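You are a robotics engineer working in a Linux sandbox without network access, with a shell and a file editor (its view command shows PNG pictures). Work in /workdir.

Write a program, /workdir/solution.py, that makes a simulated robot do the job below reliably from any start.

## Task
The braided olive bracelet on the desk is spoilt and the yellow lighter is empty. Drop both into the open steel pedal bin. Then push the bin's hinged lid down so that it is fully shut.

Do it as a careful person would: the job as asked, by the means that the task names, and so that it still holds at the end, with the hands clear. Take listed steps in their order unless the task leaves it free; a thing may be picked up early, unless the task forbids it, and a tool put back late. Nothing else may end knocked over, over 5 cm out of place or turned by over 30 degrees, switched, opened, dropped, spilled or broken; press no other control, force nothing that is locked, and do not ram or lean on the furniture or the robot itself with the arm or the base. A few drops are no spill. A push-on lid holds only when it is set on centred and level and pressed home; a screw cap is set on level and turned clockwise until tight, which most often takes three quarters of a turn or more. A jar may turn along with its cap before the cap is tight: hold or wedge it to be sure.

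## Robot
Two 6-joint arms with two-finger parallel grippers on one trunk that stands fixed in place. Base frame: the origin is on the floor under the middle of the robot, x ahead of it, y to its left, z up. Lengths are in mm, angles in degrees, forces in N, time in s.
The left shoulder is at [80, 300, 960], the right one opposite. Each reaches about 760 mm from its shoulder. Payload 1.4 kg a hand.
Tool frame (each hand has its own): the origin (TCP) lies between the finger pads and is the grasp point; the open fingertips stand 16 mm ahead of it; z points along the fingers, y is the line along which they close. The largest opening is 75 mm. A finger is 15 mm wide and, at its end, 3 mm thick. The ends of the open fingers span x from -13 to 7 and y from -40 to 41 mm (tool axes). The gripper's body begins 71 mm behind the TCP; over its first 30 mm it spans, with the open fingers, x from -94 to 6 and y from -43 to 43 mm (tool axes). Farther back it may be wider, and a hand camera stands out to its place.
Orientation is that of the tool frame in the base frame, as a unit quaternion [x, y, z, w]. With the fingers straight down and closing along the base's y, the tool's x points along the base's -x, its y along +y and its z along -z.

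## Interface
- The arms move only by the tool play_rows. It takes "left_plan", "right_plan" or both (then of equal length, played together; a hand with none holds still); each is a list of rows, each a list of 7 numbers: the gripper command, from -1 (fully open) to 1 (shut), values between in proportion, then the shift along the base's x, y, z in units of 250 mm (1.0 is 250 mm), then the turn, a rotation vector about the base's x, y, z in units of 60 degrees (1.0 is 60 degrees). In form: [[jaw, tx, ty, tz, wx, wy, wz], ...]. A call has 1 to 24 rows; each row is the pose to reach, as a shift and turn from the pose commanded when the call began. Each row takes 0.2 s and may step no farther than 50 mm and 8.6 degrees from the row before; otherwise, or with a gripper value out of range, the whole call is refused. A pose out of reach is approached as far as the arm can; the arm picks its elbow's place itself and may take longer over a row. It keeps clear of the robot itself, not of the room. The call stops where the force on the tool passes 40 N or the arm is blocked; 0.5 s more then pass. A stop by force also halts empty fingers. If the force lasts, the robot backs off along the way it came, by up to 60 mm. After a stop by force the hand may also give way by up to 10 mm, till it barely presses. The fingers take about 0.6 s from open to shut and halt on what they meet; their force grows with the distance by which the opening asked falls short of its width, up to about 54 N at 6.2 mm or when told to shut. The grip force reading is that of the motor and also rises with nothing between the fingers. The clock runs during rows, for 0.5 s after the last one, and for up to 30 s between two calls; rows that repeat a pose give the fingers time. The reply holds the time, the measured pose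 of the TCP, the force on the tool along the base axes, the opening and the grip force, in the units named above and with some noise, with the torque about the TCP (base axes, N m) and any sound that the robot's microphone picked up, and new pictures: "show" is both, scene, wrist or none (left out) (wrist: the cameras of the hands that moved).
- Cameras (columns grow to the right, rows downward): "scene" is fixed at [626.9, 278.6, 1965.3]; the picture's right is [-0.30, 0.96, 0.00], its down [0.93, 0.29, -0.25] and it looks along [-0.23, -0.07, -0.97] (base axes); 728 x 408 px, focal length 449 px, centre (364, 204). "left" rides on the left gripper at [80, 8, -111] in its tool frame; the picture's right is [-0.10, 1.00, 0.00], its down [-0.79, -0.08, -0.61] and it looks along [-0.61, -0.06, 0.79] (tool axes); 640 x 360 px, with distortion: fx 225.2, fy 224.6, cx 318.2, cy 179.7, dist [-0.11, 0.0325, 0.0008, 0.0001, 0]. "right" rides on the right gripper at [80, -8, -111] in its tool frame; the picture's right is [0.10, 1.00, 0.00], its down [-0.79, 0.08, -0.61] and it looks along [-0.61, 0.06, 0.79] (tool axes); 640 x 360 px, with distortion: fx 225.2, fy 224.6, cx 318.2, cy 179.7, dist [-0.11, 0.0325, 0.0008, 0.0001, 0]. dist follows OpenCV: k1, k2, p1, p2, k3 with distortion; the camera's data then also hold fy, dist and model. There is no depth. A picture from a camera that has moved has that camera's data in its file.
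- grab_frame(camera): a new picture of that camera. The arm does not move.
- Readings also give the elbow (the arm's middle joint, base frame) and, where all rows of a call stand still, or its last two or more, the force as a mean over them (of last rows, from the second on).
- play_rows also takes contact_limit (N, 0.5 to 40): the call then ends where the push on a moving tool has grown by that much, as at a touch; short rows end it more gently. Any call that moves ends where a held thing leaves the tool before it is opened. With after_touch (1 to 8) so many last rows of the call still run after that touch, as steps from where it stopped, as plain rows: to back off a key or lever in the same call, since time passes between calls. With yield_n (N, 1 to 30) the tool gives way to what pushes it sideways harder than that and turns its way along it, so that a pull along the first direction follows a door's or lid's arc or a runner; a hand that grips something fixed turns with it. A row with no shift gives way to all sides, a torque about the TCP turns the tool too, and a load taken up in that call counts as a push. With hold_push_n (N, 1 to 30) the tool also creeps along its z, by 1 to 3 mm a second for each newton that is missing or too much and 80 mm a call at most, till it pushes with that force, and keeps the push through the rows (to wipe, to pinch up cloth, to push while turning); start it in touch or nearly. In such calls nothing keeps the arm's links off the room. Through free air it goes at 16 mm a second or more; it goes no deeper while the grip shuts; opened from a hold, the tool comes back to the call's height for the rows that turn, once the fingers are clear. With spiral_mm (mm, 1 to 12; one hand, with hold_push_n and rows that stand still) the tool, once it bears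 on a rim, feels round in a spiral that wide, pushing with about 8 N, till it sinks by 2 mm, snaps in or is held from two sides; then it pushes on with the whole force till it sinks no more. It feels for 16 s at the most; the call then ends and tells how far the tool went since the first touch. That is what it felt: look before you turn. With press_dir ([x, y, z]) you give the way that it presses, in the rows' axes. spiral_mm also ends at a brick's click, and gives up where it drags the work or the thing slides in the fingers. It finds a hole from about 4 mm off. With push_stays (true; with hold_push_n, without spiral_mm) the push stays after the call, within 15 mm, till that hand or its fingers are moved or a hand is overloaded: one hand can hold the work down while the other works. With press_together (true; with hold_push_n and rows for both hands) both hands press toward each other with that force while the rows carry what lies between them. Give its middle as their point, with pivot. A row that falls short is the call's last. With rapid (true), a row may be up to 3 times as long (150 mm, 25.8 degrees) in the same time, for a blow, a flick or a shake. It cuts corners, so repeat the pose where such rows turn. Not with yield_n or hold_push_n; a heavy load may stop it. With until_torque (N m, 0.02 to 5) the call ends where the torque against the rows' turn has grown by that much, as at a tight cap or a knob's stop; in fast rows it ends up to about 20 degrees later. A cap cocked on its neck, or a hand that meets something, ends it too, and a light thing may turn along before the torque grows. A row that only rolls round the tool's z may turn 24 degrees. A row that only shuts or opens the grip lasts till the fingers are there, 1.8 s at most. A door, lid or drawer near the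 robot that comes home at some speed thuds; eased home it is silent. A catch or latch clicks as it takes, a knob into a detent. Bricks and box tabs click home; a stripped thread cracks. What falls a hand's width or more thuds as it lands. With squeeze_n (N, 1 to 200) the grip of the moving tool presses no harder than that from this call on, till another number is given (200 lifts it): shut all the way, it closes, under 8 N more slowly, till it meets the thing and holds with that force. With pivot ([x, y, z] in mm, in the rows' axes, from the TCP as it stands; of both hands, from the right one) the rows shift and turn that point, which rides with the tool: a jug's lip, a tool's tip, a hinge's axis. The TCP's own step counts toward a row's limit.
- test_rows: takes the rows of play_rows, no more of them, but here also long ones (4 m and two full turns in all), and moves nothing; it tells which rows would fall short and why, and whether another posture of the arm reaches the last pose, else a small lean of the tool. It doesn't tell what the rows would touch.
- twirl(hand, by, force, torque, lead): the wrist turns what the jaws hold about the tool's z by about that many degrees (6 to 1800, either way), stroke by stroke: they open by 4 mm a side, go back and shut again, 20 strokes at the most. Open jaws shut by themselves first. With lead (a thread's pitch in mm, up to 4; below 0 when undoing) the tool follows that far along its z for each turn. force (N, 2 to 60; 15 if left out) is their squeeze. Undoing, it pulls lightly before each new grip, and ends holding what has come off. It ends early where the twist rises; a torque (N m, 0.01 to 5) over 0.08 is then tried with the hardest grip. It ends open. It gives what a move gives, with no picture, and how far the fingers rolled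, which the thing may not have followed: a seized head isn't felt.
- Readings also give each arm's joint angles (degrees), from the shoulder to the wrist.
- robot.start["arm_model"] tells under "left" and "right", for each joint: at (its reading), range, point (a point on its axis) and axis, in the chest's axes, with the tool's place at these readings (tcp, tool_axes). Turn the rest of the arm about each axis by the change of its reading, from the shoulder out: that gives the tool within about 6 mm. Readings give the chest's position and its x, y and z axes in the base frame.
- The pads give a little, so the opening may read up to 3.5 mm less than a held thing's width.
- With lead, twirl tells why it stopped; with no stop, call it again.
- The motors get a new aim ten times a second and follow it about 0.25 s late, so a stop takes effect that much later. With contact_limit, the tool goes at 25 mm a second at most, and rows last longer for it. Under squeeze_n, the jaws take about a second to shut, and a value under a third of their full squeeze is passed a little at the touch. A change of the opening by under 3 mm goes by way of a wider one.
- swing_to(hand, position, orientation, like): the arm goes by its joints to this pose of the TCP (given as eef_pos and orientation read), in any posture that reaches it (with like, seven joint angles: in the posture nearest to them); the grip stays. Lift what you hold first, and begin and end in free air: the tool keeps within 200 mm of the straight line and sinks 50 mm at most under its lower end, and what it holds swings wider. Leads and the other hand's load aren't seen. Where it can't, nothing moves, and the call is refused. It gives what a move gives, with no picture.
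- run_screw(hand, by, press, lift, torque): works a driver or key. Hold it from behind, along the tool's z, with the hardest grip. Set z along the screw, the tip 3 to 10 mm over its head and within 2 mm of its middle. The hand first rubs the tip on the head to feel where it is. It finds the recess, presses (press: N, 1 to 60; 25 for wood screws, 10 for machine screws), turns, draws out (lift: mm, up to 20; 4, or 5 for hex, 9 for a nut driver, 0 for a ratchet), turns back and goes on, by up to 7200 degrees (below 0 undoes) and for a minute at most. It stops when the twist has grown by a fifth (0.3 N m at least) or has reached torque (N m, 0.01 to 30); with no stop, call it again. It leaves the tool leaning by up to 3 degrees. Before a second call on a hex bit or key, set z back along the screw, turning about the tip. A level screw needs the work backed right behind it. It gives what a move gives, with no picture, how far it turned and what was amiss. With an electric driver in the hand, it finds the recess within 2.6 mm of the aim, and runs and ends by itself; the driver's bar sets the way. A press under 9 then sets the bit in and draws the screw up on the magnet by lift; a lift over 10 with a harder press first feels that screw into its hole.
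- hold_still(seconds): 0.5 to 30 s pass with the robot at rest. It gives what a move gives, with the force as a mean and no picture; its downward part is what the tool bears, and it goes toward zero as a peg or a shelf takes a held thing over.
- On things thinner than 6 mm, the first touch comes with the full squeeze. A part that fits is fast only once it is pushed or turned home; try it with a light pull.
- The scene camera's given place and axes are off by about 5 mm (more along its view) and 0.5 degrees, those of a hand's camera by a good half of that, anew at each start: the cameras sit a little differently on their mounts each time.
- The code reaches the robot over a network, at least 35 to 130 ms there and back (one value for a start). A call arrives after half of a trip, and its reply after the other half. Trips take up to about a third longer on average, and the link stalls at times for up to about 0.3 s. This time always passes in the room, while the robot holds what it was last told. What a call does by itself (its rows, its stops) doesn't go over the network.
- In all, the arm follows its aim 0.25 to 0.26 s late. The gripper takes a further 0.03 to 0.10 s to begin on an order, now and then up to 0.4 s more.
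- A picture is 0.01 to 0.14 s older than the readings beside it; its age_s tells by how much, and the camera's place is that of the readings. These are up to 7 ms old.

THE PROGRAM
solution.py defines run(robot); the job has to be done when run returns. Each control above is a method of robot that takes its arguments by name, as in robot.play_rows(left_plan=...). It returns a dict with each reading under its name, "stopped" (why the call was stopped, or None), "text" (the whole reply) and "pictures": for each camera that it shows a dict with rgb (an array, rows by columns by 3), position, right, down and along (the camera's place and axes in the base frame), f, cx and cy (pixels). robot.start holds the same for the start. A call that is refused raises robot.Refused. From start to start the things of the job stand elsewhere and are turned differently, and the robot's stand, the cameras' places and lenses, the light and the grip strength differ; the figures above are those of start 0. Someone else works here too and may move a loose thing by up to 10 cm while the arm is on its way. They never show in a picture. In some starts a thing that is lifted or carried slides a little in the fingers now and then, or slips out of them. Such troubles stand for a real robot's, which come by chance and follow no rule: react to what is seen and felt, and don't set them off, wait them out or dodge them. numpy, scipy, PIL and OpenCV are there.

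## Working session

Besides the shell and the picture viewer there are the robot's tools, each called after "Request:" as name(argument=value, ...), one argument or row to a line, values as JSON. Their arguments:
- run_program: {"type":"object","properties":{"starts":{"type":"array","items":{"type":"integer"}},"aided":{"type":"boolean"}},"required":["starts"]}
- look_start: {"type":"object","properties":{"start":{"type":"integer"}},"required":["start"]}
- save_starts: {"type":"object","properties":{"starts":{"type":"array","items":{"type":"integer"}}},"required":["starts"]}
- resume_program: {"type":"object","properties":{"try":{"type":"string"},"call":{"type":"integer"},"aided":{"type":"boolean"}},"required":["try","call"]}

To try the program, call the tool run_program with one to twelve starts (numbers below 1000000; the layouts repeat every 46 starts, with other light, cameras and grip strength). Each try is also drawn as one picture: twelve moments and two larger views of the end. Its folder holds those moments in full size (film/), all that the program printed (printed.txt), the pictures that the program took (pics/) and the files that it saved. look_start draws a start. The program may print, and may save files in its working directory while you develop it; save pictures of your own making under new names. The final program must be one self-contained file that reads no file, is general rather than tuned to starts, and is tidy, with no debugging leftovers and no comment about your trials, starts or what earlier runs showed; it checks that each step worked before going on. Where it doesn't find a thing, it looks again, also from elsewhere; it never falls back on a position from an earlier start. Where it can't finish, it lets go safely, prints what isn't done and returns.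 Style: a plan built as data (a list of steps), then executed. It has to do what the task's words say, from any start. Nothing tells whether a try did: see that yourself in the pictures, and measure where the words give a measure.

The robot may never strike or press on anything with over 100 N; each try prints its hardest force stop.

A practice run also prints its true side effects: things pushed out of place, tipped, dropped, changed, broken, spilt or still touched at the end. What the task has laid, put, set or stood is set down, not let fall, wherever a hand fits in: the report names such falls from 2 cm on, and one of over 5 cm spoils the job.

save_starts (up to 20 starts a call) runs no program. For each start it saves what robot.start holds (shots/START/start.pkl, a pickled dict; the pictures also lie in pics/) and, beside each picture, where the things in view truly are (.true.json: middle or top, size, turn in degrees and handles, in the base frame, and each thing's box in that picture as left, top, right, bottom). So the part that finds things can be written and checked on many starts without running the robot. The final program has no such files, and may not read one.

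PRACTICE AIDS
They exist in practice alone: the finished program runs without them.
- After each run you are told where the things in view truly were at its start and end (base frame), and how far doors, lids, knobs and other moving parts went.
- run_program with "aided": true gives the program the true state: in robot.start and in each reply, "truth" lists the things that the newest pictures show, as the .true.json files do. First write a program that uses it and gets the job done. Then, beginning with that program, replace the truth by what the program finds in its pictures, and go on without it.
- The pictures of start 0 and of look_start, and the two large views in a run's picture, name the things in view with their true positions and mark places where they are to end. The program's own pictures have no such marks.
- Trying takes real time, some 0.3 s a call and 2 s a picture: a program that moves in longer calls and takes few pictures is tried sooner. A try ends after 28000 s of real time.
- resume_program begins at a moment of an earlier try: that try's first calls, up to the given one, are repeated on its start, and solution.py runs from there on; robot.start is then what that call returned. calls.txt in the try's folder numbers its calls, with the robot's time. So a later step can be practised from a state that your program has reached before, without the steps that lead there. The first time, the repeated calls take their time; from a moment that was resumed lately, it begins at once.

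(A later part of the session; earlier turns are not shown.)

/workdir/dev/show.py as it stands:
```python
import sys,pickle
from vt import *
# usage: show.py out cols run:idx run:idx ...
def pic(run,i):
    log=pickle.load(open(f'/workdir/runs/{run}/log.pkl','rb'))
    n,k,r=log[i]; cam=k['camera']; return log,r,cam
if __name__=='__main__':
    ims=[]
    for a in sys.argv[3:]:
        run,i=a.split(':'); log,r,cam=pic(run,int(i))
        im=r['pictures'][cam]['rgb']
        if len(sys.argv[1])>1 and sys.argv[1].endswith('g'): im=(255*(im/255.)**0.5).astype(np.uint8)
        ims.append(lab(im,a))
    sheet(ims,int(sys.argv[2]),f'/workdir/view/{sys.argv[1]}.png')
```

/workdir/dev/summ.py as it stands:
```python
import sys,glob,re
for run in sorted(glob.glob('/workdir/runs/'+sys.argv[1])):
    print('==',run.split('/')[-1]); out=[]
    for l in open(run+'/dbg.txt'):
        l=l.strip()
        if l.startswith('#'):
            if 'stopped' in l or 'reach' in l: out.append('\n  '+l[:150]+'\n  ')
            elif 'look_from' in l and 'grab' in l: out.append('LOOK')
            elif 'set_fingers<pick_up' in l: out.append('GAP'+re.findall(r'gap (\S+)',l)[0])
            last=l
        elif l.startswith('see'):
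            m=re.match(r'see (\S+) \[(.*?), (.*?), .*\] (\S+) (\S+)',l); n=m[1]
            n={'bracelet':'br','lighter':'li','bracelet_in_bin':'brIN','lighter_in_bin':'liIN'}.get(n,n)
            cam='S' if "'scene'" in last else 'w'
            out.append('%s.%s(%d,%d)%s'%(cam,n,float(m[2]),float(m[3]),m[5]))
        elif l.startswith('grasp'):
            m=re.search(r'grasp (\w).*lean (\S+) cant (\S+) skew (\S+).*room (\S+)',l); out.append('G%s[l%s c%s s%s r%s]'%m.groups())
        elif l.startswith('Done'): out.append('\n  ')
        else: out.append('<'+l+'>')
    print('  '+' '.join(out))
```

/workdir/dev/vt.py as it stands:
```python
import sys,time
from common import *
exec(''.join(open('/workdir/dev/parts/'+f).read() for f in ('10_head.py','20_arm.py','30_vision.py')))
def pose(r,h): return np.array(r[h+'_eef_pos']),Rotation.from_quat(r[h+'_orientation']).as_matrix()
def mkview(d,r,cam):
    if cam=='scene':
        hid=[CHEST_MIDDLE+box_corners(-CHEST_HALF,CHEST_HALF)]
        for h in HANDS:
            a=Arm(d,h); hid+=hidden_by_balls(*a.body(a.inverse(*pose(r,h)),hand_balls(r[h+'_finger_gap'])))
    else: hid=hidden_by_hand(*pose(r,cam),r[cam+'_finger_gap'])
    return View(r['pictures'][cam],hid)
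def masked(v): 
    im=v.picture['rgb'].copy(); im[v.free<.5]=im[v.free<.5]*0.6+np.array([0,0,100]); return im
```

Request:
run_program(
  starts=[1,3,8,13,23,28],
  aided=true,
)

```text
start 1: the program ran to its end; ended at 282 s after 179 calls; force stops 0; side effects: none; picture: runs/011_start1/film.png
truly, at the start (base frame, mm): olive bracelet with the bare white core middle [614.0, 458.0, 760.0], turned -37.0 degrees; pedal bin middle [530.0, -200.0, 652.0], turned 145.0 degrees; yellow lighter middle [654.0, 61.0, 756.0], turned 55.0 degrees; pedal bin lid middle [445.0, -321.0, 954.0], turned to 94.0 degrees (shut 0.0, open 94.0); cracked phone middle [441.0, 465.0, 754.0], turned -92.0 degrees; bracelet tail middle [513.0, 477.0, 752.0]; cord offcut middle [587.0, 597.0, 752.0]; cord offcut middle [624.0, 593.0, 752.0]; olive spool middle [647.0, 317.0, 818.0], turned -90.0 degrees; loose spool end middle [678.0, 267.0, 755.0]
truly, at the end (base frame, mm): pedal bin middle [530.0, -200.0, 652.0], turned 145.0 degrees; pedal bin lid middle [531.0, -199.0, 843.0], turned to -0.0 degrees (shut 0.0, open 94.0); cracked phone middle [441.0, 465.0, 754.0], turned -92.0 degrees; olive spool middle [647.0, 317.0, 818.0], turned -90.0 degrees; loose spool end middle [678.0, 267.0, 755.0]
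truly, parts that move: pedal bin lid turns from 0 (shut) to 94 (open) degrees: 94 at the start, -0 to 94 on the way, -0 at the end; phone side key slides from 0 (shut) to 2 (open) mm: -0 at the start, -0 to -0 on the way, -0 at the end; pedal turns from 0 (shut) to 6 (open) degrees: -0 at the start, -0 to -0 on the way, -0 at the end; lighter button slides from 0 (shut) to 4 (open) mm: -0 at the start, -0 to -0 on the way, -0 at the end
Looking again: the olive bracelet is not seen in the bin.
Trying again: the olive bracelet is not where it was seen.
Trying again: the olive bracelet is not where it was seen.
Trying again: the olive bracelet is not where it was seen.
Trying again: no hand can take hold of the olive bracelet where it was seen.
Trying again: the yellow lighter has moved.
Looking again: the yellow lighter is not seen in the bin.
Trying again: no hand can take hold of the yellow lighter where it was seen.

start 3: the program ran to its end; ended at 149 s after 86 calls; force stops 0; side effects: none; picture: runs/011_start3/film.png
truly, at the start (base frame, mm): olive bracelet with the bare white core middle [465.0, 303.0, 760.0], turned 174.0 degrees; pedal bin middle [530.0, -200.0, 652.0], turned 145.0 degrees; yellow lighter middle [654.0, 141.0, 756.0], turned -29.0 degrees; pedal bin lid middle [446.0, -321.0, 954.0], turned to 93.6 degrees (shut 0.0, open 94.0); bracelet tail middle [507.0, 414.0, 752.0]; cracked phone middle [441.0, 465.0, 754.0], turned -92.0 degrees; olive spool middle [647.0, 317.0, 818.0], turned -90.0 degrees; lighter button middle [619.0, 153.0, 755.0], slid to -0.0 (shut 0.0, open 4.0); loose spool end middle [678.0, 267.0, 755.0]; cord offcut middle [587.0, 597.0, 752.0]; cord offcut middle [624.0, 593.0, 752.0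]
truly, at the end (base frame, mm): olive bracelet with the bare white core middle [565.0, -226.0, 516.0], turned 88.0 degrees; pedal bin middle [530.0, -200.0, 652.0], turned 145.0 degrees; yellow lighter middle [654.0, 141.0, 756.0], turned -29.0 degrees; pedal bin lid middle [445.0, -322.0, 954.0], turned to 94.0 degrees (shut 0.0, open 94.0); cracked phone middle [441.0, 465.0, 754.0], turned -92.0 degrees; olive spool middle [647.0, 317.0, 818.0], turned -90.0 degrees; loose spool end middle [678.0, 267.0, 755.0]
truly, parts that move: pedal bin lid turns from 0 (shut) to 94 (open) degrees: 93.6 at the start, 93.6 to 94 on the way, 94 at the end; lighter button slides from 0 (shut) to 4 (open) mm: -0 at the start, -0 to -0 on the way, -0 at the end; pedal turns from 0 (shut) to 6 (open) degrees: -0 at the start, -0 to -0 on the way, -0 at the end
Looking again: the olive bracelet is not seen in the bin.
Trying again: the olive bracelet is not where it was seen.
Trying again: the olive bracelet is not where it was seen.
Trying again: the olive bracelet is not where it was seen.
Trying again: the olive bracelet is not where it was seen.
Trying again: the olive bracelet is not where it was seen.
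Trying again: the olive bracelet is not where it was seen.
Trying again: the olive bracelet is not where it was seen.
Stopped: the olive bracelet could not be brought to the bin.
Not done: drop the olive bracelet into the bin; drop the yellow lighter into the bin; push the bin's lid shut; take the hands clear.

start 8: the program ran to its end; ended at 262 s after 158 calls; force stops 0; side effects: none; picture: runs/011_start8/film.png
truly, at the start (base frame, mm): olive bracelet with the bare white core middle [641.0, 508.0, 760.0], turned -14.0 degrees; pedal bin middle [580.0, -150.0, 652.0], turned 145.0 degrees; yellow lighter middle [457.0, 219.0, 756.0], turned -158.0 degrees; pedal bin lid middle [495.0, -271.0, 954.0], turned to 94.0 degrees (shut 0.0, open 94.0); cracked phone middle [491.0, 515.0, 754.0], turned -92.0 degrees; bracelet tail middle [558.0, 523.0, 752.0]; cord offcut middle [637.0, 647.0, 752.0]; lighter button middle [488.0, 238.0, 755.0], slid to -0.0 (shut 0.0, open 4.0); olive spool middle [697.0, 367.0, 818.0], turned -90.0 degrees
truly, at the end (base frame, mm): olive bracelet with the bare white core middle [565.0, -134.0, 516.0], turned -56.0 degrees; pedal bin middle [580.0, -150.0, 652.0], turned 145.0 degrees; pedal bin lid middle [495.0, -271.0, 954.0], turned to 94.0 degrees (shut 0.0, open 94.0); cracked phone middle [491.0, 515.0, 754.0], turned -92.0 degrees; olive spool middle [697.0, 367.0, 818.0], turned -90.0 degrees
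truly, parts that move: pedal bin lid turns from 0 (shut) to 94 (open) degrees: 94 at the start, 94 to 94 on the way, 94 at the end; lighter button slides from 0 (shut) to 4 (open) mm: -0 at the start, -0 to -0 on the way, -0 at the end; phone side key slides from 0 (shut) to 2 (open) mm: -0 at the start, -0 to -0 on the way, -0 at the end; pedal turns from 0 (shut) to 6 (open) degrees: -0 at the start, -0 to -0 on the way, -0 at the end
Looking again: the olive bracelet is not seen in the bin.
Trying again: the yellow lighter has moved.
Looking again: the yellow lighter is not seen in the bin.
Trying again: the yellow lighter is not where it was seen.
Trying again: the yellow lighter is not where it was seen.
Trying again: the yellow lighter is not where it was seen.
Trying again: the yellow lighter is not where it was seen.
Trying again: the yellow lighter is not where it was seen.
Trying again: the yellow lighter is not where it was seen.
Stopped: the yellow lighter could not be brought to the bin.
Not done: drop the yellow lighter into the bin; push the bin's lid shut; take the hands clear.

start 13: the program ran to its end; ended at 161 s after 97 calls; force stops 0; side effects: none; picture: runs/011_start13/film.png
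truly, at the start (base frame, mm): olive bracelet with the bare white core middle [544.0, 397.0, 760.0], turned -90.0 degrees; pedal bin middle [530.0, -150.0, 652.0], turned 145.0 degrees; yellow lighter middle [640.0, 115.0, 756.0], turned -105.0 degrees; pedal bin lid middle [445.0, -271.0, 954.0], turned to 94.0 degrees (shut 0.0, open 94.0); cracked phone middle [441.0, 515.0, 754.0], turned -92.0 degrees; bracelet tail middle [503.0, 515.0, 752.0]; olive spool middle [647.0, 367.0, 818.0], turned -90.0 degrees; black chair middle [548.0, -215.0, 414.0], turned -180.0 degrees
truly, at the end (base frame, mm): pedal bin middle [530.0, -150.0, 652.0], turned 145.0 degrees; pedal bin lid middle [531.0, -149.0, 843.0], turned to -0.0 degrees (shut 0.0, open 94.0); cracked phone middle [441.0, 515.0, 754.0], turned -92.0 degrees; olive spool middle [647.0, 367.0, 818.0], turned -90.0 degrees; loose spool end middle [678.0, 317.0, 755.0]
truly, parts that move: pedal bin lid turns from 0 (shut) to 94 (open) degrees: 94 at the start, -0 to 94 on the way, -0 at the end; lighter button slides from 0 (shut) to 4 (open) mm: -0 at the start, -0 to -0 on the way, -0 at the end; pedal turns from 0 (shut) to 6 (open) degrees: -0 at the start, -0 to -0 on the way, -0 at the end
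Looking again: the yellow lighter is not seen in the bin.
Trying again: no hand can take hold of the yellow lighter where it was seen.
Trying again: no hand can take hold of the yellow lighter where it was seen.

start 23: the program ran to its end; ended at 134 s after 87 calls; force stops 6, the hardest at 40 N; side effects: none; picture: runs/011_start23/film.png
truly, at the start (base frame, mm): olive bracelet with the bare white core middle [97.0, 512.0, 760.0], turned -130.0 degrees; pedal bin middle [481.0, 198.0, 652.0], turned -170.0 degrees; yellow lighter middle [226.0, 414.0, 756.0], turned 38.0 degrees; pedal bin lid middle [507.0, 52.0, 954.0], turned to 94.0 degrees (shut 0.0, open 94.0); pedal middle [455.0, 346.0, 519.0], turned to -0.0 degrees (shut 0.0, open 6.0); loose spool end middle [256.0, 633.0, 755.0]; olive spool middle [198.0, 646.0, 818.0], turned -45.0 degrees; black chair middle [539.0, 164.0, 414.0], turned -135.0 degrees
truly, at the end (base frame, mm): olive bracelet with the bare white core middle [508.0, 280.0, 552.0], turned 169.0 degrees; pedal bin middle [481.0, 198.0, 652.0], turned -170.0 degrees; yellow lighter middle [502.0, 203.0, 510.0], turned 72.0 degrees; pedal bin lid middle [481.0, 199.0, 843.0], turned to -0.0 degrees (shut 0.0, open 94.0); olive spool middle [198.0, 646.0, 818.0], turned -45.0 degrees; loose spool end middle [256.0, 633.0, 755.0]; cracked phone middle [-52.0, 605.0, 754.0], turned -47.0 degrees
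truly, parts that move: pedal bin lid turns from 0 (shut) to 94 (open) degrees: 94 at the start, -0 to 94 on the way, -0 at the end; pedal turns from 0 (shut) to 6 (open) degrees: -0 at the start, -0 to -0 on the way, -0 at the end; lighter button slides from 0 (shut) to 4 (open) mm: -0 at the start, -0 to -0 on the way, -0 at the end; phone side key slides from 0 (shut) to 2 (open) mm: -0 at the start, -0 to -0 on the way, -0 at the end
Stopped: the lid does not lie fully shut.
Not done: push the bin's lid shut; take the hands clear.

start 28: the program ran to its end; ended at 156 s after 104 calls; force stops 0; side effects: none; picture: runs/011_start28/film.png
truly, at the start (base frame, mm): olive bracelet with the bare white core middle [350.0, 203.0, 760.0], turned 133.0 degrees; pedal bin middle [729.0, -120.0, 652.0], turned -170.0 degrees; yellow lighter middle [547.0, 172.0, 756.0], turned -174.0 degrees; pedal bin lid middle [754.0, -266.0, 954.0], turned to 94.0 degrees (shut 0.0, open 94.0); phone side key middle [228.0, 310.0, 754.0], slid to -0.0 (shut 0.0, open 2.0); olive spool middle [446.0, 328.0, 818.0], turned -45.0 degrees; cracked phone middle [195.0, 287.0, 754.0], turned -47.0 degrees; cord offcut middle [205.0, 484.0, 752.0]; bracelet tail middle [461.0, 145.0, 752.0]; cord offcut middle [234.0, 507.0, 752.0]; lighter button middle [582.0, 183.0, 755.0], slid to -0.0 (shut 0.0, open 4.0)
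truly, at the end (base frame, mm): pedal bin middle [729.0, -120.0, 652.0], turned -170.0 degrees; pedal bin lid middle [728.0, -119.0, 843.0], turned to -0.0 degrees (shut 0.0, open 94.0); olive spool middle [446.0, 328.0, 818.0], turned -45.0 degrees; cracked phone middle [195.0, 287.0, 754.0], turned -47.0 degrees; loose spool end middle [503.0, 315.0, 755.0]
truly, parts that move: pedal bin lid turns from 0 (shut) to 94 (open) degrees: 94 at the start, -0 to 94 on the way, -0 at the end; phone side key slides from 0 (shut) to 2 (open) mm: -0 at the start, -0 to -0 on the way, -0 at the end; lighter button slides from 0 (shut) to 4 (open) mm: -0 at the start, -0 to -0 on the way, -0 at the end; pedal turns from 0 (shut) to 6 (open) degrees: -0 at the start, -0 to -0 on the way, -0 at the end
Looking again: the olive bracelet is not seen in the bin.
Looking again: the yellow lighter is not seen in the bin.
```

```bash
cd /workdir/dev; python3 summ.py '011*' | cut -c1-2600
```

```text
== 011_start1
  S.bin(543,-193)1.29 S.bin(543,-193)1.29 S.spool(658,324)0.49 
   S.br(625,466)0.94 Gl[l24 c0 s0 r59] w.br(605,454)1.13 Gl[l18 c0 s0 r62] w.br(608,457)1.14 <touch True [-0.0, -0.0, -1.0] Fz 5.3> w.br(610,461)1.17 GAP7.1 S.bin(543,-193)1.30 <letgo held [550.0, -182.0, 929.0] off 12 lean 49 yz -0.39> w.brIN(543,-193)0.00 LOOK w.brIN(543,-193)0.00 <Looking again: the olive bracelet is not seen in the bin.> S.br(648,1)0.01 LOOK S.br(644,2)0.01 S.br(270,215)0.02 LOOK S.br(649,1)0.01 S.br(370,491)0.09 LOOK S.br(644,2)0.01 S.br(904,-437)0.00 LOOK S.br(-112,-620)0.30 S.br(296,117)0.00 LOOK S.br(649,1)0.01 S.br(100,660)0.00 LOOK S.br(-134,-607)0.11 S.br(462,-110)0.85 Gr[l-6 c0 s-30 r10] w.br(617,0)0.15 <Trying again: the olive bracelet is not where it was seen.> S.br(394,-33)0.04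 LOOK S.br(421,394)0.01 S.br(574,-33)0.60 Gr[l0 c-14 s30 r41] w.br(683,-87)0.20 <Trying again: the olive bracelet is not where it was seen.> S.br(619,1)0.17 LOOK S.br(649,-1)0.05 S.br(459,-110)0.81 Gr[l-6 c0 s-30 r10] w.br(614,1)0.11 <Trying again: the olive bracelet is not where it was seen.> S.br(627,-5)0.07 LOOK S.br(649,0)0.05 S.br(573,-29)0.43 LOOK S.br(-132,-609)0.08 S.br(471,-112)0.85 <Trying again: no hand can take hold of the olive bracelet where it was seen.> S.br(-134,-607)0.12 LOOK S.br(-104,-623)0.13 S.br(466,-106)0.37 LOOK S.br(648,-1)0.05 S.br(245,567)0.05 LOOK S.br(647,0)0.06 S.br(213,-116)0.00 LOOK S.br(-164,-610)0.29 S.br(292,124)0.03 LOOK S.br(649,-1)0.05 S.br(377,546)0.06 LOOK S.br(649,-1)0.07 S.br(687,932)0.03 LOOK S.br(649,-1)0.05 S.br(656,62)0.03 
   S.li(668,70)0.80 Gl[l41 c-6 s-45 r47] w.li(647,68)1.33 Gl[l38 c-6 s-35 r50] w.li(642,13)1.43 <Trying again: the yellow lighter has moved.> S.li(877,808)0.17 LOOK S.li(656,11)0.86 Gl[l40 c-12 s-45 r43] w.li(635,10)1.29 Gl[l38 c-8 s-40 r31] w.li(635,12)1.24 w.li(642,12)1.32 <touch True [1.0, -1.0, -1.0] Fz 7.0> w.li(635,13)1.05 GAP23.7 S.bin(543,-193)1.30 <letgo held [544.0, -180.0, 906.0] off 13 lean 59 yz -0.43> w.liIN(543,-193)0.00 LOOK w.liIN(543,-193)0.00 <Looking again: the yellow lighter is not seen in the bin.> S.li(517,-104)0.38 <Trying again: no hand can take hold of the yellow lighter where it was seen.> S.li(878,808)0.17 LOOK S.li(613,311)0.19 S.li(364,-76)0.06 LOOK S.li(877,808)0.15 S.li(294,160)0.09 LOOK S.li(877,808)0.16 S.li(418,-59)0.10 LOOK S.li(617,313)0.15 S.li(361,834)0.05 LOOK S.li(877,808)0.16 S.li(353,-23)0.04 LOOK S.li(621,308)0.14 S.li(356,1009)0.05 LOOK S.li(625,346)0.13 S.li(451,-19)0.11 
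   S.bin(543,-193)1.29 <touch True [1.0, 1.0, 8.0] Fz 5.7> S.bin(450,-143)0.21 
   
   <cpu 77>
== 011_start13
  S.bin(533,-155)1.14 S.bin(533,-155)1.14 S.spool(649,362)0.54 
   S.br(545,393)0.70 Gl[l-5 c-4 s0 r62] w.br(539,394)1.01 Gl[l-5 c-4 s0 r68] w.br(540,393)1.00 <touch True [-1.0, -1.0, -0.0] Fz 5.8> w.br(538,397)1.09 GAP6.1 S.bin(533,-155)1.13 <letgo held [540.0, -145.0, 930.0] off 12 lean 29 yz -0.50> w.brIN(499,-120)1.13 
   S.li(642,108)0.68 Gl[l38 c3 s40 r52] w.li(630,115)1.20 Gl[l35 c3 s35 r54] w.li(632,110)1.03 <touch True [0.0, -1.0, 2.0] Fz 6.1> w.li(632,111)1.00 GAP23.4 S.bin(533,-155)1.15 <letgo held [539.0, -147.0, 899.0] off 10 lean 49 yz 0.00> w.liIN(533,-155)0.00 LOOK w.liIN(533,-155)0.00 <Looking again: the yellow lighter is not seen in the bin.> S.li(-279,-387)0.34 <Trying again: no hand can take hold of the yellow lighter where it was seen.> S.li(-298,-353)0.22 LOOK S.li(-299,-356)0.25 <Trying again: no hand can take hold of the yellow lighter where it was seen.> S.li(552,-63)0.16 LOOK S.li(519,21)0.14 S.li(491,36)0.15 LOOK S.li(520,21)0.13 S.li(240,-600)0.00 LOOK S.li(556,20)0.12 S.li(718,326)0.10 LOOK S.li(527,21)0.11 S.li(337,3)0.04 LOOK S.li(514,20)0.12 S.li(356,801)0.06 LOOK S.li(530,20)0.12 S.li(358,-112)0.08 LOOK S.li(528,21)0.13 S.li(433,-30)0.07 
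   S.bin(533,-155)1.13 <touch True [1.0, 1.0, 6.0] Fz 8.1> S.bin(478,-282)0.17 
   
   <cpu 45>
== 011_start23
  S.bin(491,192)1.06 S.bin(492,191)1.05 S.spool(211,641)0.69 
   S.br(112,508)0.80 Gl[l30 c0 s-15 r59] w.br(81,512)1.12 Gl[l11 c0 s-15 r59] w.br(85,513)1.11 <touch True [-0.0, 1.0, 5.0] Fz 12.2> w.br(82,512)1.20 GAP4.8 S.bin(492,191)1.03 <letgo held [488.0, 205.0, 904.0] off 14 lean 10 yz 0.01> w.brIN(545,303)0.68 
   S.li(240,409)1.10 Gl[l-20 c3 s20 r49] w.li(225,413)1.70 Gl[l-23 c6 s20 r46] w.li(224,413)1.54 <touch True [1.0, 0.0, 2.0] Fz 9.9> w.li(223,412)1.54 GAP23.5 S.bin(492,191)1.05 <letgo held [486.0, 206.0, 935.0] off 16 lean 9 yz -0.16> w.liIN(507,189)0.88 
   S.bin(492,191)1.03 
  #48 t=70 r n=4 move<touch_down<_touch [472, 200, 935] gap 0.0 F[-6, -6, -4] stopped in row 4 (right hand): the force on the tool passed its limit at 4
   
  #49 t=71 r n=6 move<touch_down<_touch [458, 187, 904] gap 0.0 F[6, 7, 1] stopped in row 3 (right hand): the force on the tool passed its limit at 40 N
   <touch False [1.0, 2.0, 24.0] Fz 9.7> S.bin(609,78)0.30 
  #63 t=96 r n=4 move<touch_down<_touch [467, 199, 924] gap 0.0 F[-6, -7, -5] stopped in row 4 (right hand): the force on the tool passed its limit at 4
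   
  #64 t=98 r n=5 move<touch_down<_touch [472, 206, 934] gap 0.0 F[8, 10, -1] stopped in row 3 (right hand): the force on the tool passed its limit at 40
   
  #65 t=99 r n=6 move<touch_down<_touch [452, 186, 905] gap 0.0 F[-5, -7, -1] stopped in row 4 (right hand): the force on the tool passed its limit at 4
   <touch False [5.0, 3.0, 27.0] Fz 6.6> S.bin(609,78)0.30 
  #78 t=122 r n=6 move<touch_down<_touch [462, 194, 912] gap 0.0 F[-15, -16, -9] stopped in row 2 (right hand): the force on the tool passed its limit a
   <touch False [2.0, 3.0, 25.0] Fz 3.0> S.bin(609,77)0.30 <Stopped: the lid does not lie fully shut.> <Not done: push the bin's lid shut; take the hands clear.> <cpu 13>
== 011_start28
  S.bin(728,-125)1.13 S.bin(728,-125)1.13 S.spool(196,146)0.03 
   S.br(349,205)0.68 S.spool(591,-61)0.02 LOOK S.spool(195,147)0.03 S.spool(448,327)0.64 Gl[l0 c0 s0 r74] w.br(351,200)1.15 Gl[l0 c0 s0 r74] w.br(348,200)1.19 <touch True [0.0, 0.0, -1.0] Fz 6.2> w.br(348,198)1.20 GAP7.7 S.bin(728,-125)1.13 <letgo held [710.0, -107.0, 964.0] off 24 lean 79 yz 0.48> w.brIN(728,-125)0.00 <Looking again: the olive bracelet is not seen in the bin.> S.br(818,-444)0.06 LOOK S.br(178,200)0.03 S.br(379,-106)0.07 LOOK S.br(219,162)0.01 S.br(712,2)0.08 LOOK S.br(819,-444)0.05 S.br(450,361)0.39 LOOK S.br(819,-444)0.05 S.br(540,151)0.06 LOOK S.br(819,-445)0.05 S.br(100,100)0.00 
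   S.li(544,174)1.21 Gl[l12 c0 s-5 r70] w.li(551,170)1.78 Gl[l12 c0 s-5 r67] w.li(549,170)1.54 <touch True [0.0, 1.0, 1.0] Fz 7.0> w.li(549,170)1.30 GAP23.5 S.bin(728,-125)1.14 <letgo held [701.0, -98.0, 962.0] off 38 lean 80 yz -0.00> w.liIN(728,-125)0.00 <Looking again: the yellow lighter is not seen in the bin.> S.li(596,-4)0.10 LOOK S.li(603,2)0.09 S.li(540,-76)0.13 LOOK S.li(596,-5)0.10 S.li(486,293)0.19 LOOK S.li(603,2)0.10 S.li(204,170)0.06 LOOK S.li(594,-6)0.10 S.li(477,289)0.12 LOOK S.li(595,-5)0.10 S.li(242,124)0.03 LOOK S.li(595,-5)0.09 S.li(451,303)0.17 
   S.bin(728,-125)1.11 <touch True [2.0, 7.0, 7.0] Fz 6.6> S.bin(855,-222)0.22 
   
   <cpu 36>
== 011_start3
  S.bin(534,-204)1.22 S.bin(534,-204)1.22 S.spool(646,310)0.65 
   S.br(469,291)0.36 LOOK S.br(464,296)1.02 Gl[l6 c0 s0 r58] w.br(473,309)1.20 Gl[l11 c0 s0 r55] w.br(470,307)1.21 <touch True [1.0, -0.0, 3.0] Fz 5.2> w.br(467,305)1.17 GAP6.2 S.bin(534,-204)1.22 <letgo held [531.0, -185.0, 934.0] off 19 lean 50 yz 0.39> w.brIN(534,-204)0.00 LOOK w.brIN(534,-204)0.00 <Looking again: the olive bracelet is not seen in the bin.> S.br(443,-108)0.30 LOOK S.br(615,615)0.05 S.br(478,-100)0.80 Gr[l-5 c-4 s-30 r18] w.br(384,-30)0.22 <Trying again: the olive bracelet is not where it was seen.> S.br(615,615)0.05 LOOK S.br(615,615)0.05 S.br(568,-32)0.65 Gr[l0 c-10 s15 r41] w.br(670,-85)0.02 <Trying again: the olive bracelet is not where it was seen.> S.br(615,615)0.05 LOOK S.br(615,615)0.04 S.br(462,-106)0.82 Gr[l-12 c0 s-30 r17] w.br(577,-97)0.10 <Trying again: the olive bracelet is not where it was seen.> S.br(581,113)0.05 LOOK S.br(615,615)0.05 S.br(471,-95)0.60 Gr[l0 c-5 s-30 r22] w.br(374,-29)0.48 Gr[l-5 c-5 s0 r51] w.br(478,-90)0.89 Gr[l-11 c-5 s-30 r19] w.br(579,-98)0.12 <Trying again: the olive bracelet is not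 where it was seen.> S.br(615,615)0.04 LOOK S.br(615,615)0.05 S.br(475,-94)0.60 Gr[l-11 c-5 s-30 r21] w.br(585,-93)0.05 <Trying again: the olive bracelet is not where it was seen.> S.br(590,102)0.09 LOOK S.br(615,615)0.05 S.br(471,-94)0.61 Gr[l-12 c0 s-30 r23] w.br(571,-93)0.13 <Trying again: the olive bracelet is not where it was seen.> S.br(615,615)0.05 LOOK S.br(616,615)0.05 S.br(475,-93)0.58 Gr[l-11 c-5 s-30 r22] w.br(581,-92)0.07 <Trying again: the olive bracelet is not where it was seen.> <Stopped: the olive bracelet could not be brought to the bin.> <Not done: drop the olive bracelet into the bin; drop the yellow lighter into the bin; push the bin's lid shut; take the hands clear.> <cpu 41>
== 011_start8
  S.bin(583,-149)1.24 S.bin(583,-149)1.24 S.spool(699,366)0.68 
   S.br(644,503)0.80 Gl[l29 c0 s0 r55] w.br(635,512)1.11 Gl[l30 c0 s0 r61] w.br(633,509)1.12 <touch True [1.0, 1.0, 4.0] Fz 6.6> w.br(629,512)1.18 GAP7.3 S.bin(583,-149)1.24 <letgo held [590.0, -137.0, 935.0] off 13 lean 50 yz -0.38> w.brIN(583,-149)0.00 LOOK w.brIN(583,-149)0.00 <Looking again: the olive bracelet is not seen in the bin.> S.br(677,-52)0.11 LOOK S.br(672,-53)0.14 S.br(608,-53)0.14 LOOK S.br(24,-585)0.36 S.br(763,-304)0.00 LOOK S.br(673,-53)0.11 S.br(240,-460)0.00 LOOK S.br(669,-54)0.14 S.br(294,73)0.02 LOOK S.br(672,-53)0.13 S.br(533,275)0.01 LOOK S.br(665,-54)0.11 S.br(331,180)0.08 LOOK S.br(669,-54)0.11 S.br(289,216)0.04 LOOK S.br(672,-53)0.12 S.br(893,927)0.01 
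   S.li(459,217)1.04 Gl[l2 c0 s0 r74] w.li(454,225)1.08 Gl[l2 c0 s0 r74] w.li(463,191)1.58 w.li(480,137)1.15 <Trying again: the yellow lighter has moved.> S.li(488,128)1.01 Gl[l9 c0 s-5 r75] w.li(482,133)1.68 Gl[l9 c0 s-5 r75] w.li(482,133)1.55 <touch True [-1.0, -0.0, 1.0] Fz 7.5> w.li(481,131)1.45 GAP23.7 S.bin(583,-149)1.25 <letgo held [591.0, -140.0, 935.0] off 11 lean 60 yz -0.01> w.liIN(583,-149)0.00 <Looking again: the yellow lighter is not seen in the bin.> S.li(583,24)0.15 LOOK S.li(724,332)0.14 S.li(401,-37)0.09 LOOK S.li(726,333)0.16 S.li(-158,-552)0.29 Gr[l-8 c0 s10 r58] w.li(-154,-678)0.04 <Trying again: the yellow lighter is not where it was seen.> S.li(583,24)0.16 LOOK S.li(578,25)0.15 S.li(330,-27)0.07 LOOK S.li(726,335)0.14 S.li(-158,-551)0.28 Gr[l-8 c0 s10 r57] w.li(-226,-620)0.05 <Trying again: the yellow lighter is not where it was seen.> S.li(619,26)0.14 LOOK S.li(688,25)0.16 S.li(361,-33)0.08 LOOK S.li(724,332)0.16 S.li(-158,-553)0.26 Gr[l-8 c0 s10 r59] w.li(-228,-621)0.05 <Trying again: the yellow lighter is not where it was seen.> S.li(651,25)0.15 LOOK S.li(666,25)0.15 S.li(322,-30)0.07 LOOK S.li(584,25)0.15 S.li(-158,-551)0.29 Gr[l-8 c0 s10 r57] w.li(-227,-620)0.06 <Trying again: the yellow lighter is not where it was seen.> S.li(686,326)0.15 LOOK S.li(586,25)0.17 S.li(354,-34)0.08 LOOK S.li(721,329)0.17 S.li(-158,-550)0.28 Gr[l-8 c0 s10 r56] w.li(-228,-617)0.05 <Trying again: the yellow lighter is not where it was seen.> S.li(587,25)0.15 LOOK S.li(585,24)0.15 S.li(360,-37)0.09 LOOK S.li(725,334)0.16 S.li(-160,-552)0.31 Gr[l-8 c0 s10 r59] w.li(-231,-619)0.06 <Trying again: the yellow lighter is not where it was seen.> <Stopped: the yellow lighter could not be brought to the bin.> <Not done: drop the yellow lighter into the bin; push the bin's lid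 shut; take the hands clear.> <cpu 75>
```

```bash
cd /workdir/dev; tail -62 ../runs/011_start23/dbg.txt | cut -c1-200; grep -n "has_landed\|look_in_bin" ../runs/011_start*/dbg.txt | grep grab | cut -c1-120
```

```text
     letgo held [486.0, 206.0, 935.0] off 16 lean 9 yz -0.16
  #39 t=52 l n=2 set_fingers<let_go<_let_go [495, 204, 951] gap 74.8 F[0, -1, 0]  ['heard:thud']
  #40 grab_frame {'camera': 'left'} view<has_landed<throw_away
     see lighter_in_bin [507.0, 189.0, 512.0] 0 0.88
Done: drop the yellow lighter into the bin.
  #41 t=55 l n=10 travel<rest<clear_hands [265, 412, 959] gap 74.8 F[5, 0, 2]  []
  #42 grab_frame {'camera': 'scene'} view<shut_lid
     see bin [492.0, 191.0, 825.0] 0 1.03
  #43 t=57 r n=2 set_fingers<push_lid<shut_lid [291, -300, 959] gap 0.0 F[2, 0, 0]  []
  #44 t=61 r n=16 travel<push_lid<shut_lid [485, -51, 969] gap 0.0 F[-5, -2, 2]  []
  #45 t=66 r n=20 push_lid<shut_lid [450, 166, 927] gap 0.0 F[-8, -9, -1]  ['heard:thud']
  #46 t=67 r n=3 push_lid<shut_lid [450, 182, 903] gap 0.0 F[-7, -9, -1]  []
  #47 t=68 r n=3 move<touch_down<_touch [458, 195, 927] gap 0.0 F[-9, -12, 4]  []
  #48 t=70 r n=4 move<touch_down<_touch [472, 200, 935] gap 0.0 F[-6, -6, -4] stopped in row 4 (right hand): the force on the tool passed its limit at 40 N (the readings are from after the []
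  #49 t=71 r n=6 move<touch_down<_touch [458, 187, 904] gap 0.0 F[6, 7, 1] stopped in row 3 (right hand): the force on the tool passed its limit at 40 N (the readings are from after the []
  #50 t=72 r n=3 move<touch_down<_touch [452, 191, 907] gap 0.0 F[5, 6, 2]  []
  #51 t=74 r n=3 move<touch_down<_touch [448, 190, 904] gap 0.0 F[-6, -7, 0]  []
  #52 t=75 r n=3 move<touch_down<_touch [448, 191, 903] gap 0.0 F[-8, -10, 1]  []
  #53 t=76 r n=3 move<touch_down<_touch [448, 191, 903] gap 0.0 F[-3, -5, 4]  []
  #54 t=77 r n=3 move<touch_down<_touch [448, 192, 902] gap 0.0 F[-2, -2, 10]  []
     touch False [1.0, 2.0, 24.0] Fz 9.7
  #55 t=78 r n=2 move<push_lid<shut_lid [437, 169, 876] gap 0.0 F[4, 6, 1]  []
  #56 t=82 r n=16 travel<rest<clear_hands [296, -306, 962] gap 0.0 F[0, 1, 1]  []
  #57 grab_frame {'camera': 'scene'} view<shut_lid
     see bin [609.0, 78.0, 825.0] 0 0.30
  #58 t=84 r n=2 set_fingers<push_lid<shut_lid [295, -307, 962] gap 0.0 F[3, 0, 1]  []
  #59 t=87 r n=16 travel<push_lid<shut_lid [486, -51, 970] gap 0.0 F[-2, -1, 2]  []
  #60 t=92 r n=20 push_lid<shut_lid [448, 165, 925] gap 0.0 F[-7, -9, -1]  []
  #61 t=93 r n=3 push_lid<shut_lid [450, 183, 903] gap 0.0 F[-8, -10, -2]  []
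  #62 t=94 r n=3 move<touch_down<_touch [459, 196, 927] gap 0.0 F[-7, -11, 4]  []
  #63 t=96 r n=4 move<touch_down<_touch [467, 199, 924] gap 0.0 F[-6, -7, -5] stopped in row 4 (right hand): the force on the tool passed its limit at 40 N (the readings are from after the []
  #64 t=98 r n=5 move<touch_down<_touch [472, 206, 934] gap 0.0 F[8, 10, -1] stopped in row 3 (right hand): the force on the tool passed its limit at 40 N (the readings are from after the []
  #65 t=99 r n=6 move<touch_down<_touch [452, 186, 905] gap 0.0 F[-5, -7, -1] stopped in row 4 (right hand): the force on the tool passed its limit at 40 N (the readings are from after the []
  #66 t=100 r n=3 move<touch_down<_touch [447, 187, 893] gap 0.0 F[8, 9, 2]  []
  #67 t=101 r n=3 move<touch_down<_touch [451, 193, 904] gap 0.0 F[6, 5, 7]  []
     touch False [5.0, 3.0, 27.0] Fz 6.6
  #68 t=102 r n=2 move<push_lid<shut_lid [441, 166, 891] gap 0.0 F[8, 9, 0]  []
  #69 t=106 r n=16 travel<rest<clear_hands [295, -297, 975] gap 0.0 F[2, 0, 2]  []
  #70 t=107 r n=1 move<settle<travel [288, -300, 962] gap 0.0 F[0, 0, 2]  []
  #71 grab_frame {'camera': 'scene'} view<shut_lid
     see bin [609.0, 78.0, 825.0] 0 0.30
  #72 t=109 r n=2 set_fingers<push_lid<shut_lid [288, -300, 962] gap 0.0 F[0, 1, 3]  []
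  #73 t=113 r n=16 travel<push_lid<shut_lid [487, -51, 968] gap 0.0 F[-3, -2, 3]  []
  #74 t=117 r n=20 push_lid<shut_lid [448, 166, 924] gap 0.0 F[-8, -8, -1]  []
  #75 t=118 r n=3 push_lid<shut_lid [450, 184, 904] gap 0.0 F[1, 0, 1]  []
  #76 t=120 r n=3 move<touch_down<_touch [459, 196, 929] gap 0.0 F[-8, -11, 3]  []
  #77 t=121 r n=4 move<touch_down<_touch [467, 208, 962] gap 0.0 F[-18, -24, 4]  []
  #78 t=122 r n=6 move<touch_down<_touch [462, 194, 912] gap 0.0 F[-15, -16, -9] stopped in row 2 (right hand): the force on the tool passed its limit at 40 N (the readings are from after the ['right 
  #79 t=124 r n=4 move<touch_down<_touch [450, 193, 906] gap 0.0 F[8, 8, 1]  []
  #80 t=125 r n=3 move<touch_down<_touch [446, 190, 906] gap 0.0 F[-9, -12, -2]  []
  #81 t=126 r n=3 move<touch_down<_touch [446, 192, 904] gap 0.0 F[-1, -1, 2]  []
  #82 t=127 r n=3 move<touch_down<_touch [447, 193, 903] gap 0.0 F[-10, -11, 2]  []
  #83 t=128 r n=3 move<touch_down<_touch [448, 192, 902] gap 0.0 F[-7, -7, 3]  []
     touch False [2.0, 3.0, 25.0] Fz 3.0
  #84 t=130 r n=2 move<push_lid<shut_lid [439, 163, 874] gap 0.0 F[9, 11, 0]  []
  #85 t=133 r n=16 travel<rest<clear_hands [299, -302, 972] gap 0.0 F[0, 1, 0]  []
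  #86 t=134 r n=1 move<settle<travel [287, -302, 960] gap 0.0 F[2, 1, 0]  []
  #87 grab_frame {'camera': 'scene'} view<shut_lid
     see bin [609.0, 77.0, 825.0] 0 0.30
Stopped: the lid does not lie fully shut.
Not done: push the bin's lid shut; take the hands clear.
cpu 13
../runs/011_start1/dbg.txt:36:  #23 grab_frame {'camera': 'left'} view<has_landed<throw_away
../runs/011_start1/dbg.txt:41:  #27 grab_frame {'camera': 'right'} view<look_from<look_in_bin
../runs/011_start1/dbg.txt:217:  #134 grab_frame {'camera': 'left'} view<has_landed<throw_away
../runs/011_start1/dbg.txt:222:  #138 grab_frame {'camera': 'right'} view<look_from<look_in_bin
../runs/011_start13/dbg.txt:36:  #23 grab_frame {'camera': 'left'} view<has_landed<throw_away
../runs/011_start13/dbg.txt:66:  #42 grab_frame {'camera': 'left'} view<has_landed<throw_away
../runs/011_start13/dbg.txt:72:  #47 grab_frame {'camera': 'right'} view<look_from<look_in_bin
../runs/011_start23/dbg.txt:35:  #22 grab_frame {'camera': 'left'} view<has_landed<throw_away
../runs/011_start23/dbg.txt:64:  #40 grab_frame {'camera': 'left'} view<has_landed<throw_away
../runs/011_start28/dbg.txt:42:  #26 grab_frame {'camera': 'left'} view<has_landed<throw_away
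../runs/011_start28/dbg.txt:104:  #65 grab_frame {'camera': 'left'} view<has_landed<throw_away
../runs/011_start3/dbg.txt:39:  #25 grab_frame {'camera': 'left'} view<has_landed<throw_away
../runs/011_start3/dbg.txt:45:  #30 grab_frame {'camera': 'right'} view<look_from<look_in_bin
../runs/011_start8/dbg.txt:36:  #23 grab_frame {'camera': 'left'} view<has_landed<throw_away
../runs/011_start8/dbg.txt:41:  #27 grab_frame {'camera': 'right'} view<look_from<look_in_bin
../runs/011_start8/dbg.txt:134:  #84 grab_frame {'camera': 'left'} view<has_landed<throw_away
```

```bash
cd /workdir/dev; python3 show.py ag 2 011_start1:23 011_start1:27 011_start13:42 011_start13:47 011_start3:30 011_start8:27 011_start28:26 011_start28:65; grep -n -B3 "look_from<look_in_bin" ../runs/011_start{1,3,8,13}/dbg.txt | cut -c1-170; grep -n -B3 -A1 "see bracelet \[4[67].*-1.*0.8" ../runs/011_start3/dbg.txt | cut -c1-150
```

```text
../runs/011_start1/dbg.txt-37-     see bracelet_in_bin [543.0, -193.0, 515.0] 0 0.00
../runs/011_start1/dbg.txt-38-  #24 t=32 l n=5 shake<has_landed<throw_away [547, -140, 913] gap 74.9 F[1, 1, 2]  []
../runs/011_start1/dbg.txt-39-  #25 t=36 l n=16 travel<rest<take_turn [295, 301, 952] gap 74.9 F[3, -3, 0]  []
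../runs/011_start1/dbg.txt:40:  #26 t=42 r n=20 travel<look_from<look_in_bin [620, -207, 1000] gap 75.0 F[6, 1, 3]  []
../runs/011_start1/dbg.txt:41:  #27 grab_frame {'camera': 'right'} view<look_from<look_in_bin
--
../runs/011_start1/dbg.txt-218-     see lighter_in_bin [543.0, -193.0, 512.0] 0 0.00
../runs/011_start1/dbg.txt-219-  #135 t=200 l n=5 shake<has_landed<throw_away [547, -178, 921] gap 74.8 F[1, -1, 2]  []
../runs/011_start1/dbg.txt-220-  #136 t=204 l n=18 travel<rest<take_turn [292, 301, 952] gap 74.8 F[6, -1, 2]  []
../runs/011_start1/dbg.txt:221:  #137 t=210 r n=18 travel<look_from<look_in_bin [589, -212, 994] gap 56.0 F[-5, 0, -1]  []
../runs/011_start1/dbg.txt:222:  #138 grab_frame {'camera': 'right'} view<look_from<look_in_bin
--
../runs/011_start3/dbg.txt-40-     see bracelet_in_bin [534.0, -204.0, 515.0] 0 0.00
../runs/011_start3/dbg.txt-41-  #26 t=36 l n=5 shake<has_landed<throw_away [494, -193, 929] gap 75.0 F[3, -3, 2]  []
../runs/011_start3/dbg.txt-42-  #27 t=40 l n=18 travel<rest<take_turn [292, 296, 956] gap 75.0 F[6, -1, 2]  []
../runs/011_start3/dbg.txt:43:  #28 t=46 r n=20 travel<look_from<look_in_bin [608, -102, 1079] gap 75.0 F[-10, -2, -4]  []
../runs/011_start3/dbg.txt:44:  #29 t=47 r n=1 travel<look_from<look_in_bin [626, -87, 1050] gap 75.0 F[-14, -2, -6]  []
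../runs/011_start3/dbg.txt:45:  #30 grab_frame {'camera': 'right'} view<look_from<look_in_bin
--
../runs/011_start8/dbg.txt-37-     see bracelet_in_bin [583.0, -149.0, 515.0] 0 0.00
../runs/011_start8/dbg.txt-38-  #24 t=34 l n=5 shake<has_landed<throw_away [593, -93, 916] gap 74.6 F[0, -2, 2]  []
../runs/011_start8/dbg.txt-39-  #25 t=38 l n=16 travel<rest<take_turn [292, 296, 954] gap 74.6 F[4, -2, 2]  []
../runs/011_start8/dbg.txt:40:  #26 t=44 r n=17 travel<look_from<look_in_bin [656, -204, 1020] gap 74.9 F[-7, -1, -1]  []
../runs/011_start8/dbg.txt:41:  #27 grab_frame {'camera': 'right'} view<look_from<look_in_bin
--
../runs/011_start13/dbg.txt-67-     see lighter_in_bin [533.0, -155.0, 512.0] 0 0.00
../runs/011_start13/dbg.txt-68-  #43 t=64 l n=5 shake<has_landed<throw_away [534, -154, 913] gap 74.9 F[0, 1, 1]  []
../runs/011_start13/dbg.txt-69-  #44 t=68 l n=17 travel<rest<take_turn [292, 300, 952] gap 74.9 F[4, -2, 2]  []
../runs/011_start13/dbg.txt:70:  #45 t=74 r n=20 travel<look_from<look_in_bin [557, -171, 1030] gap 74.9 F[5, 2, 3]  []
../runs/011_start13/dbg.txt:71:  #46 t=76 r n=3 travel<look_from<look_in_bin [558, -216, 958] gap 74.9 F[4, 2, 3]  []
../runs/011_start13/dbg.txt:72:  #47 grab_frame {'camera': 'right'} view<look_from<look_in_bin
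52-  #34 grab_frame {'camera': 'right'} view<look_from<look_at
53-  #35 grab_frame {'camera': 'scene'} view<look_for<throw_away
54-     see bracelet [615.0, 615.0, 762.0] -12 0.05
55:     see bracelet [478.0, -100.0, 762.0] 60 0.80
56-     grasp right [504.0, -52.0, 768.0] az -240 lean -5 cant -4 skew -30 gap 56 [36.0, 62.0, 47.0, 67.0, -7.0, -84.0] room 18
--
79-  #49 grab_frame {'camera': 'right'} view<look_from<look_at
80-  #50 grab_frame {'camera': 'scene'} view<look_for<throw_away
81-     see bracelet [615.0, 615.0, 762.0] -12 0.04
82:     see bracelet [462.0, -106.0, 762.0] 54 0.82
83-     grasp right [478.0, -54.0, 766.0] az -222 lean -12 cant 0 skew -30 gap 56 [40.0, 56.0, 60.0, 62.0, -12.0, -99.0] room 17
```

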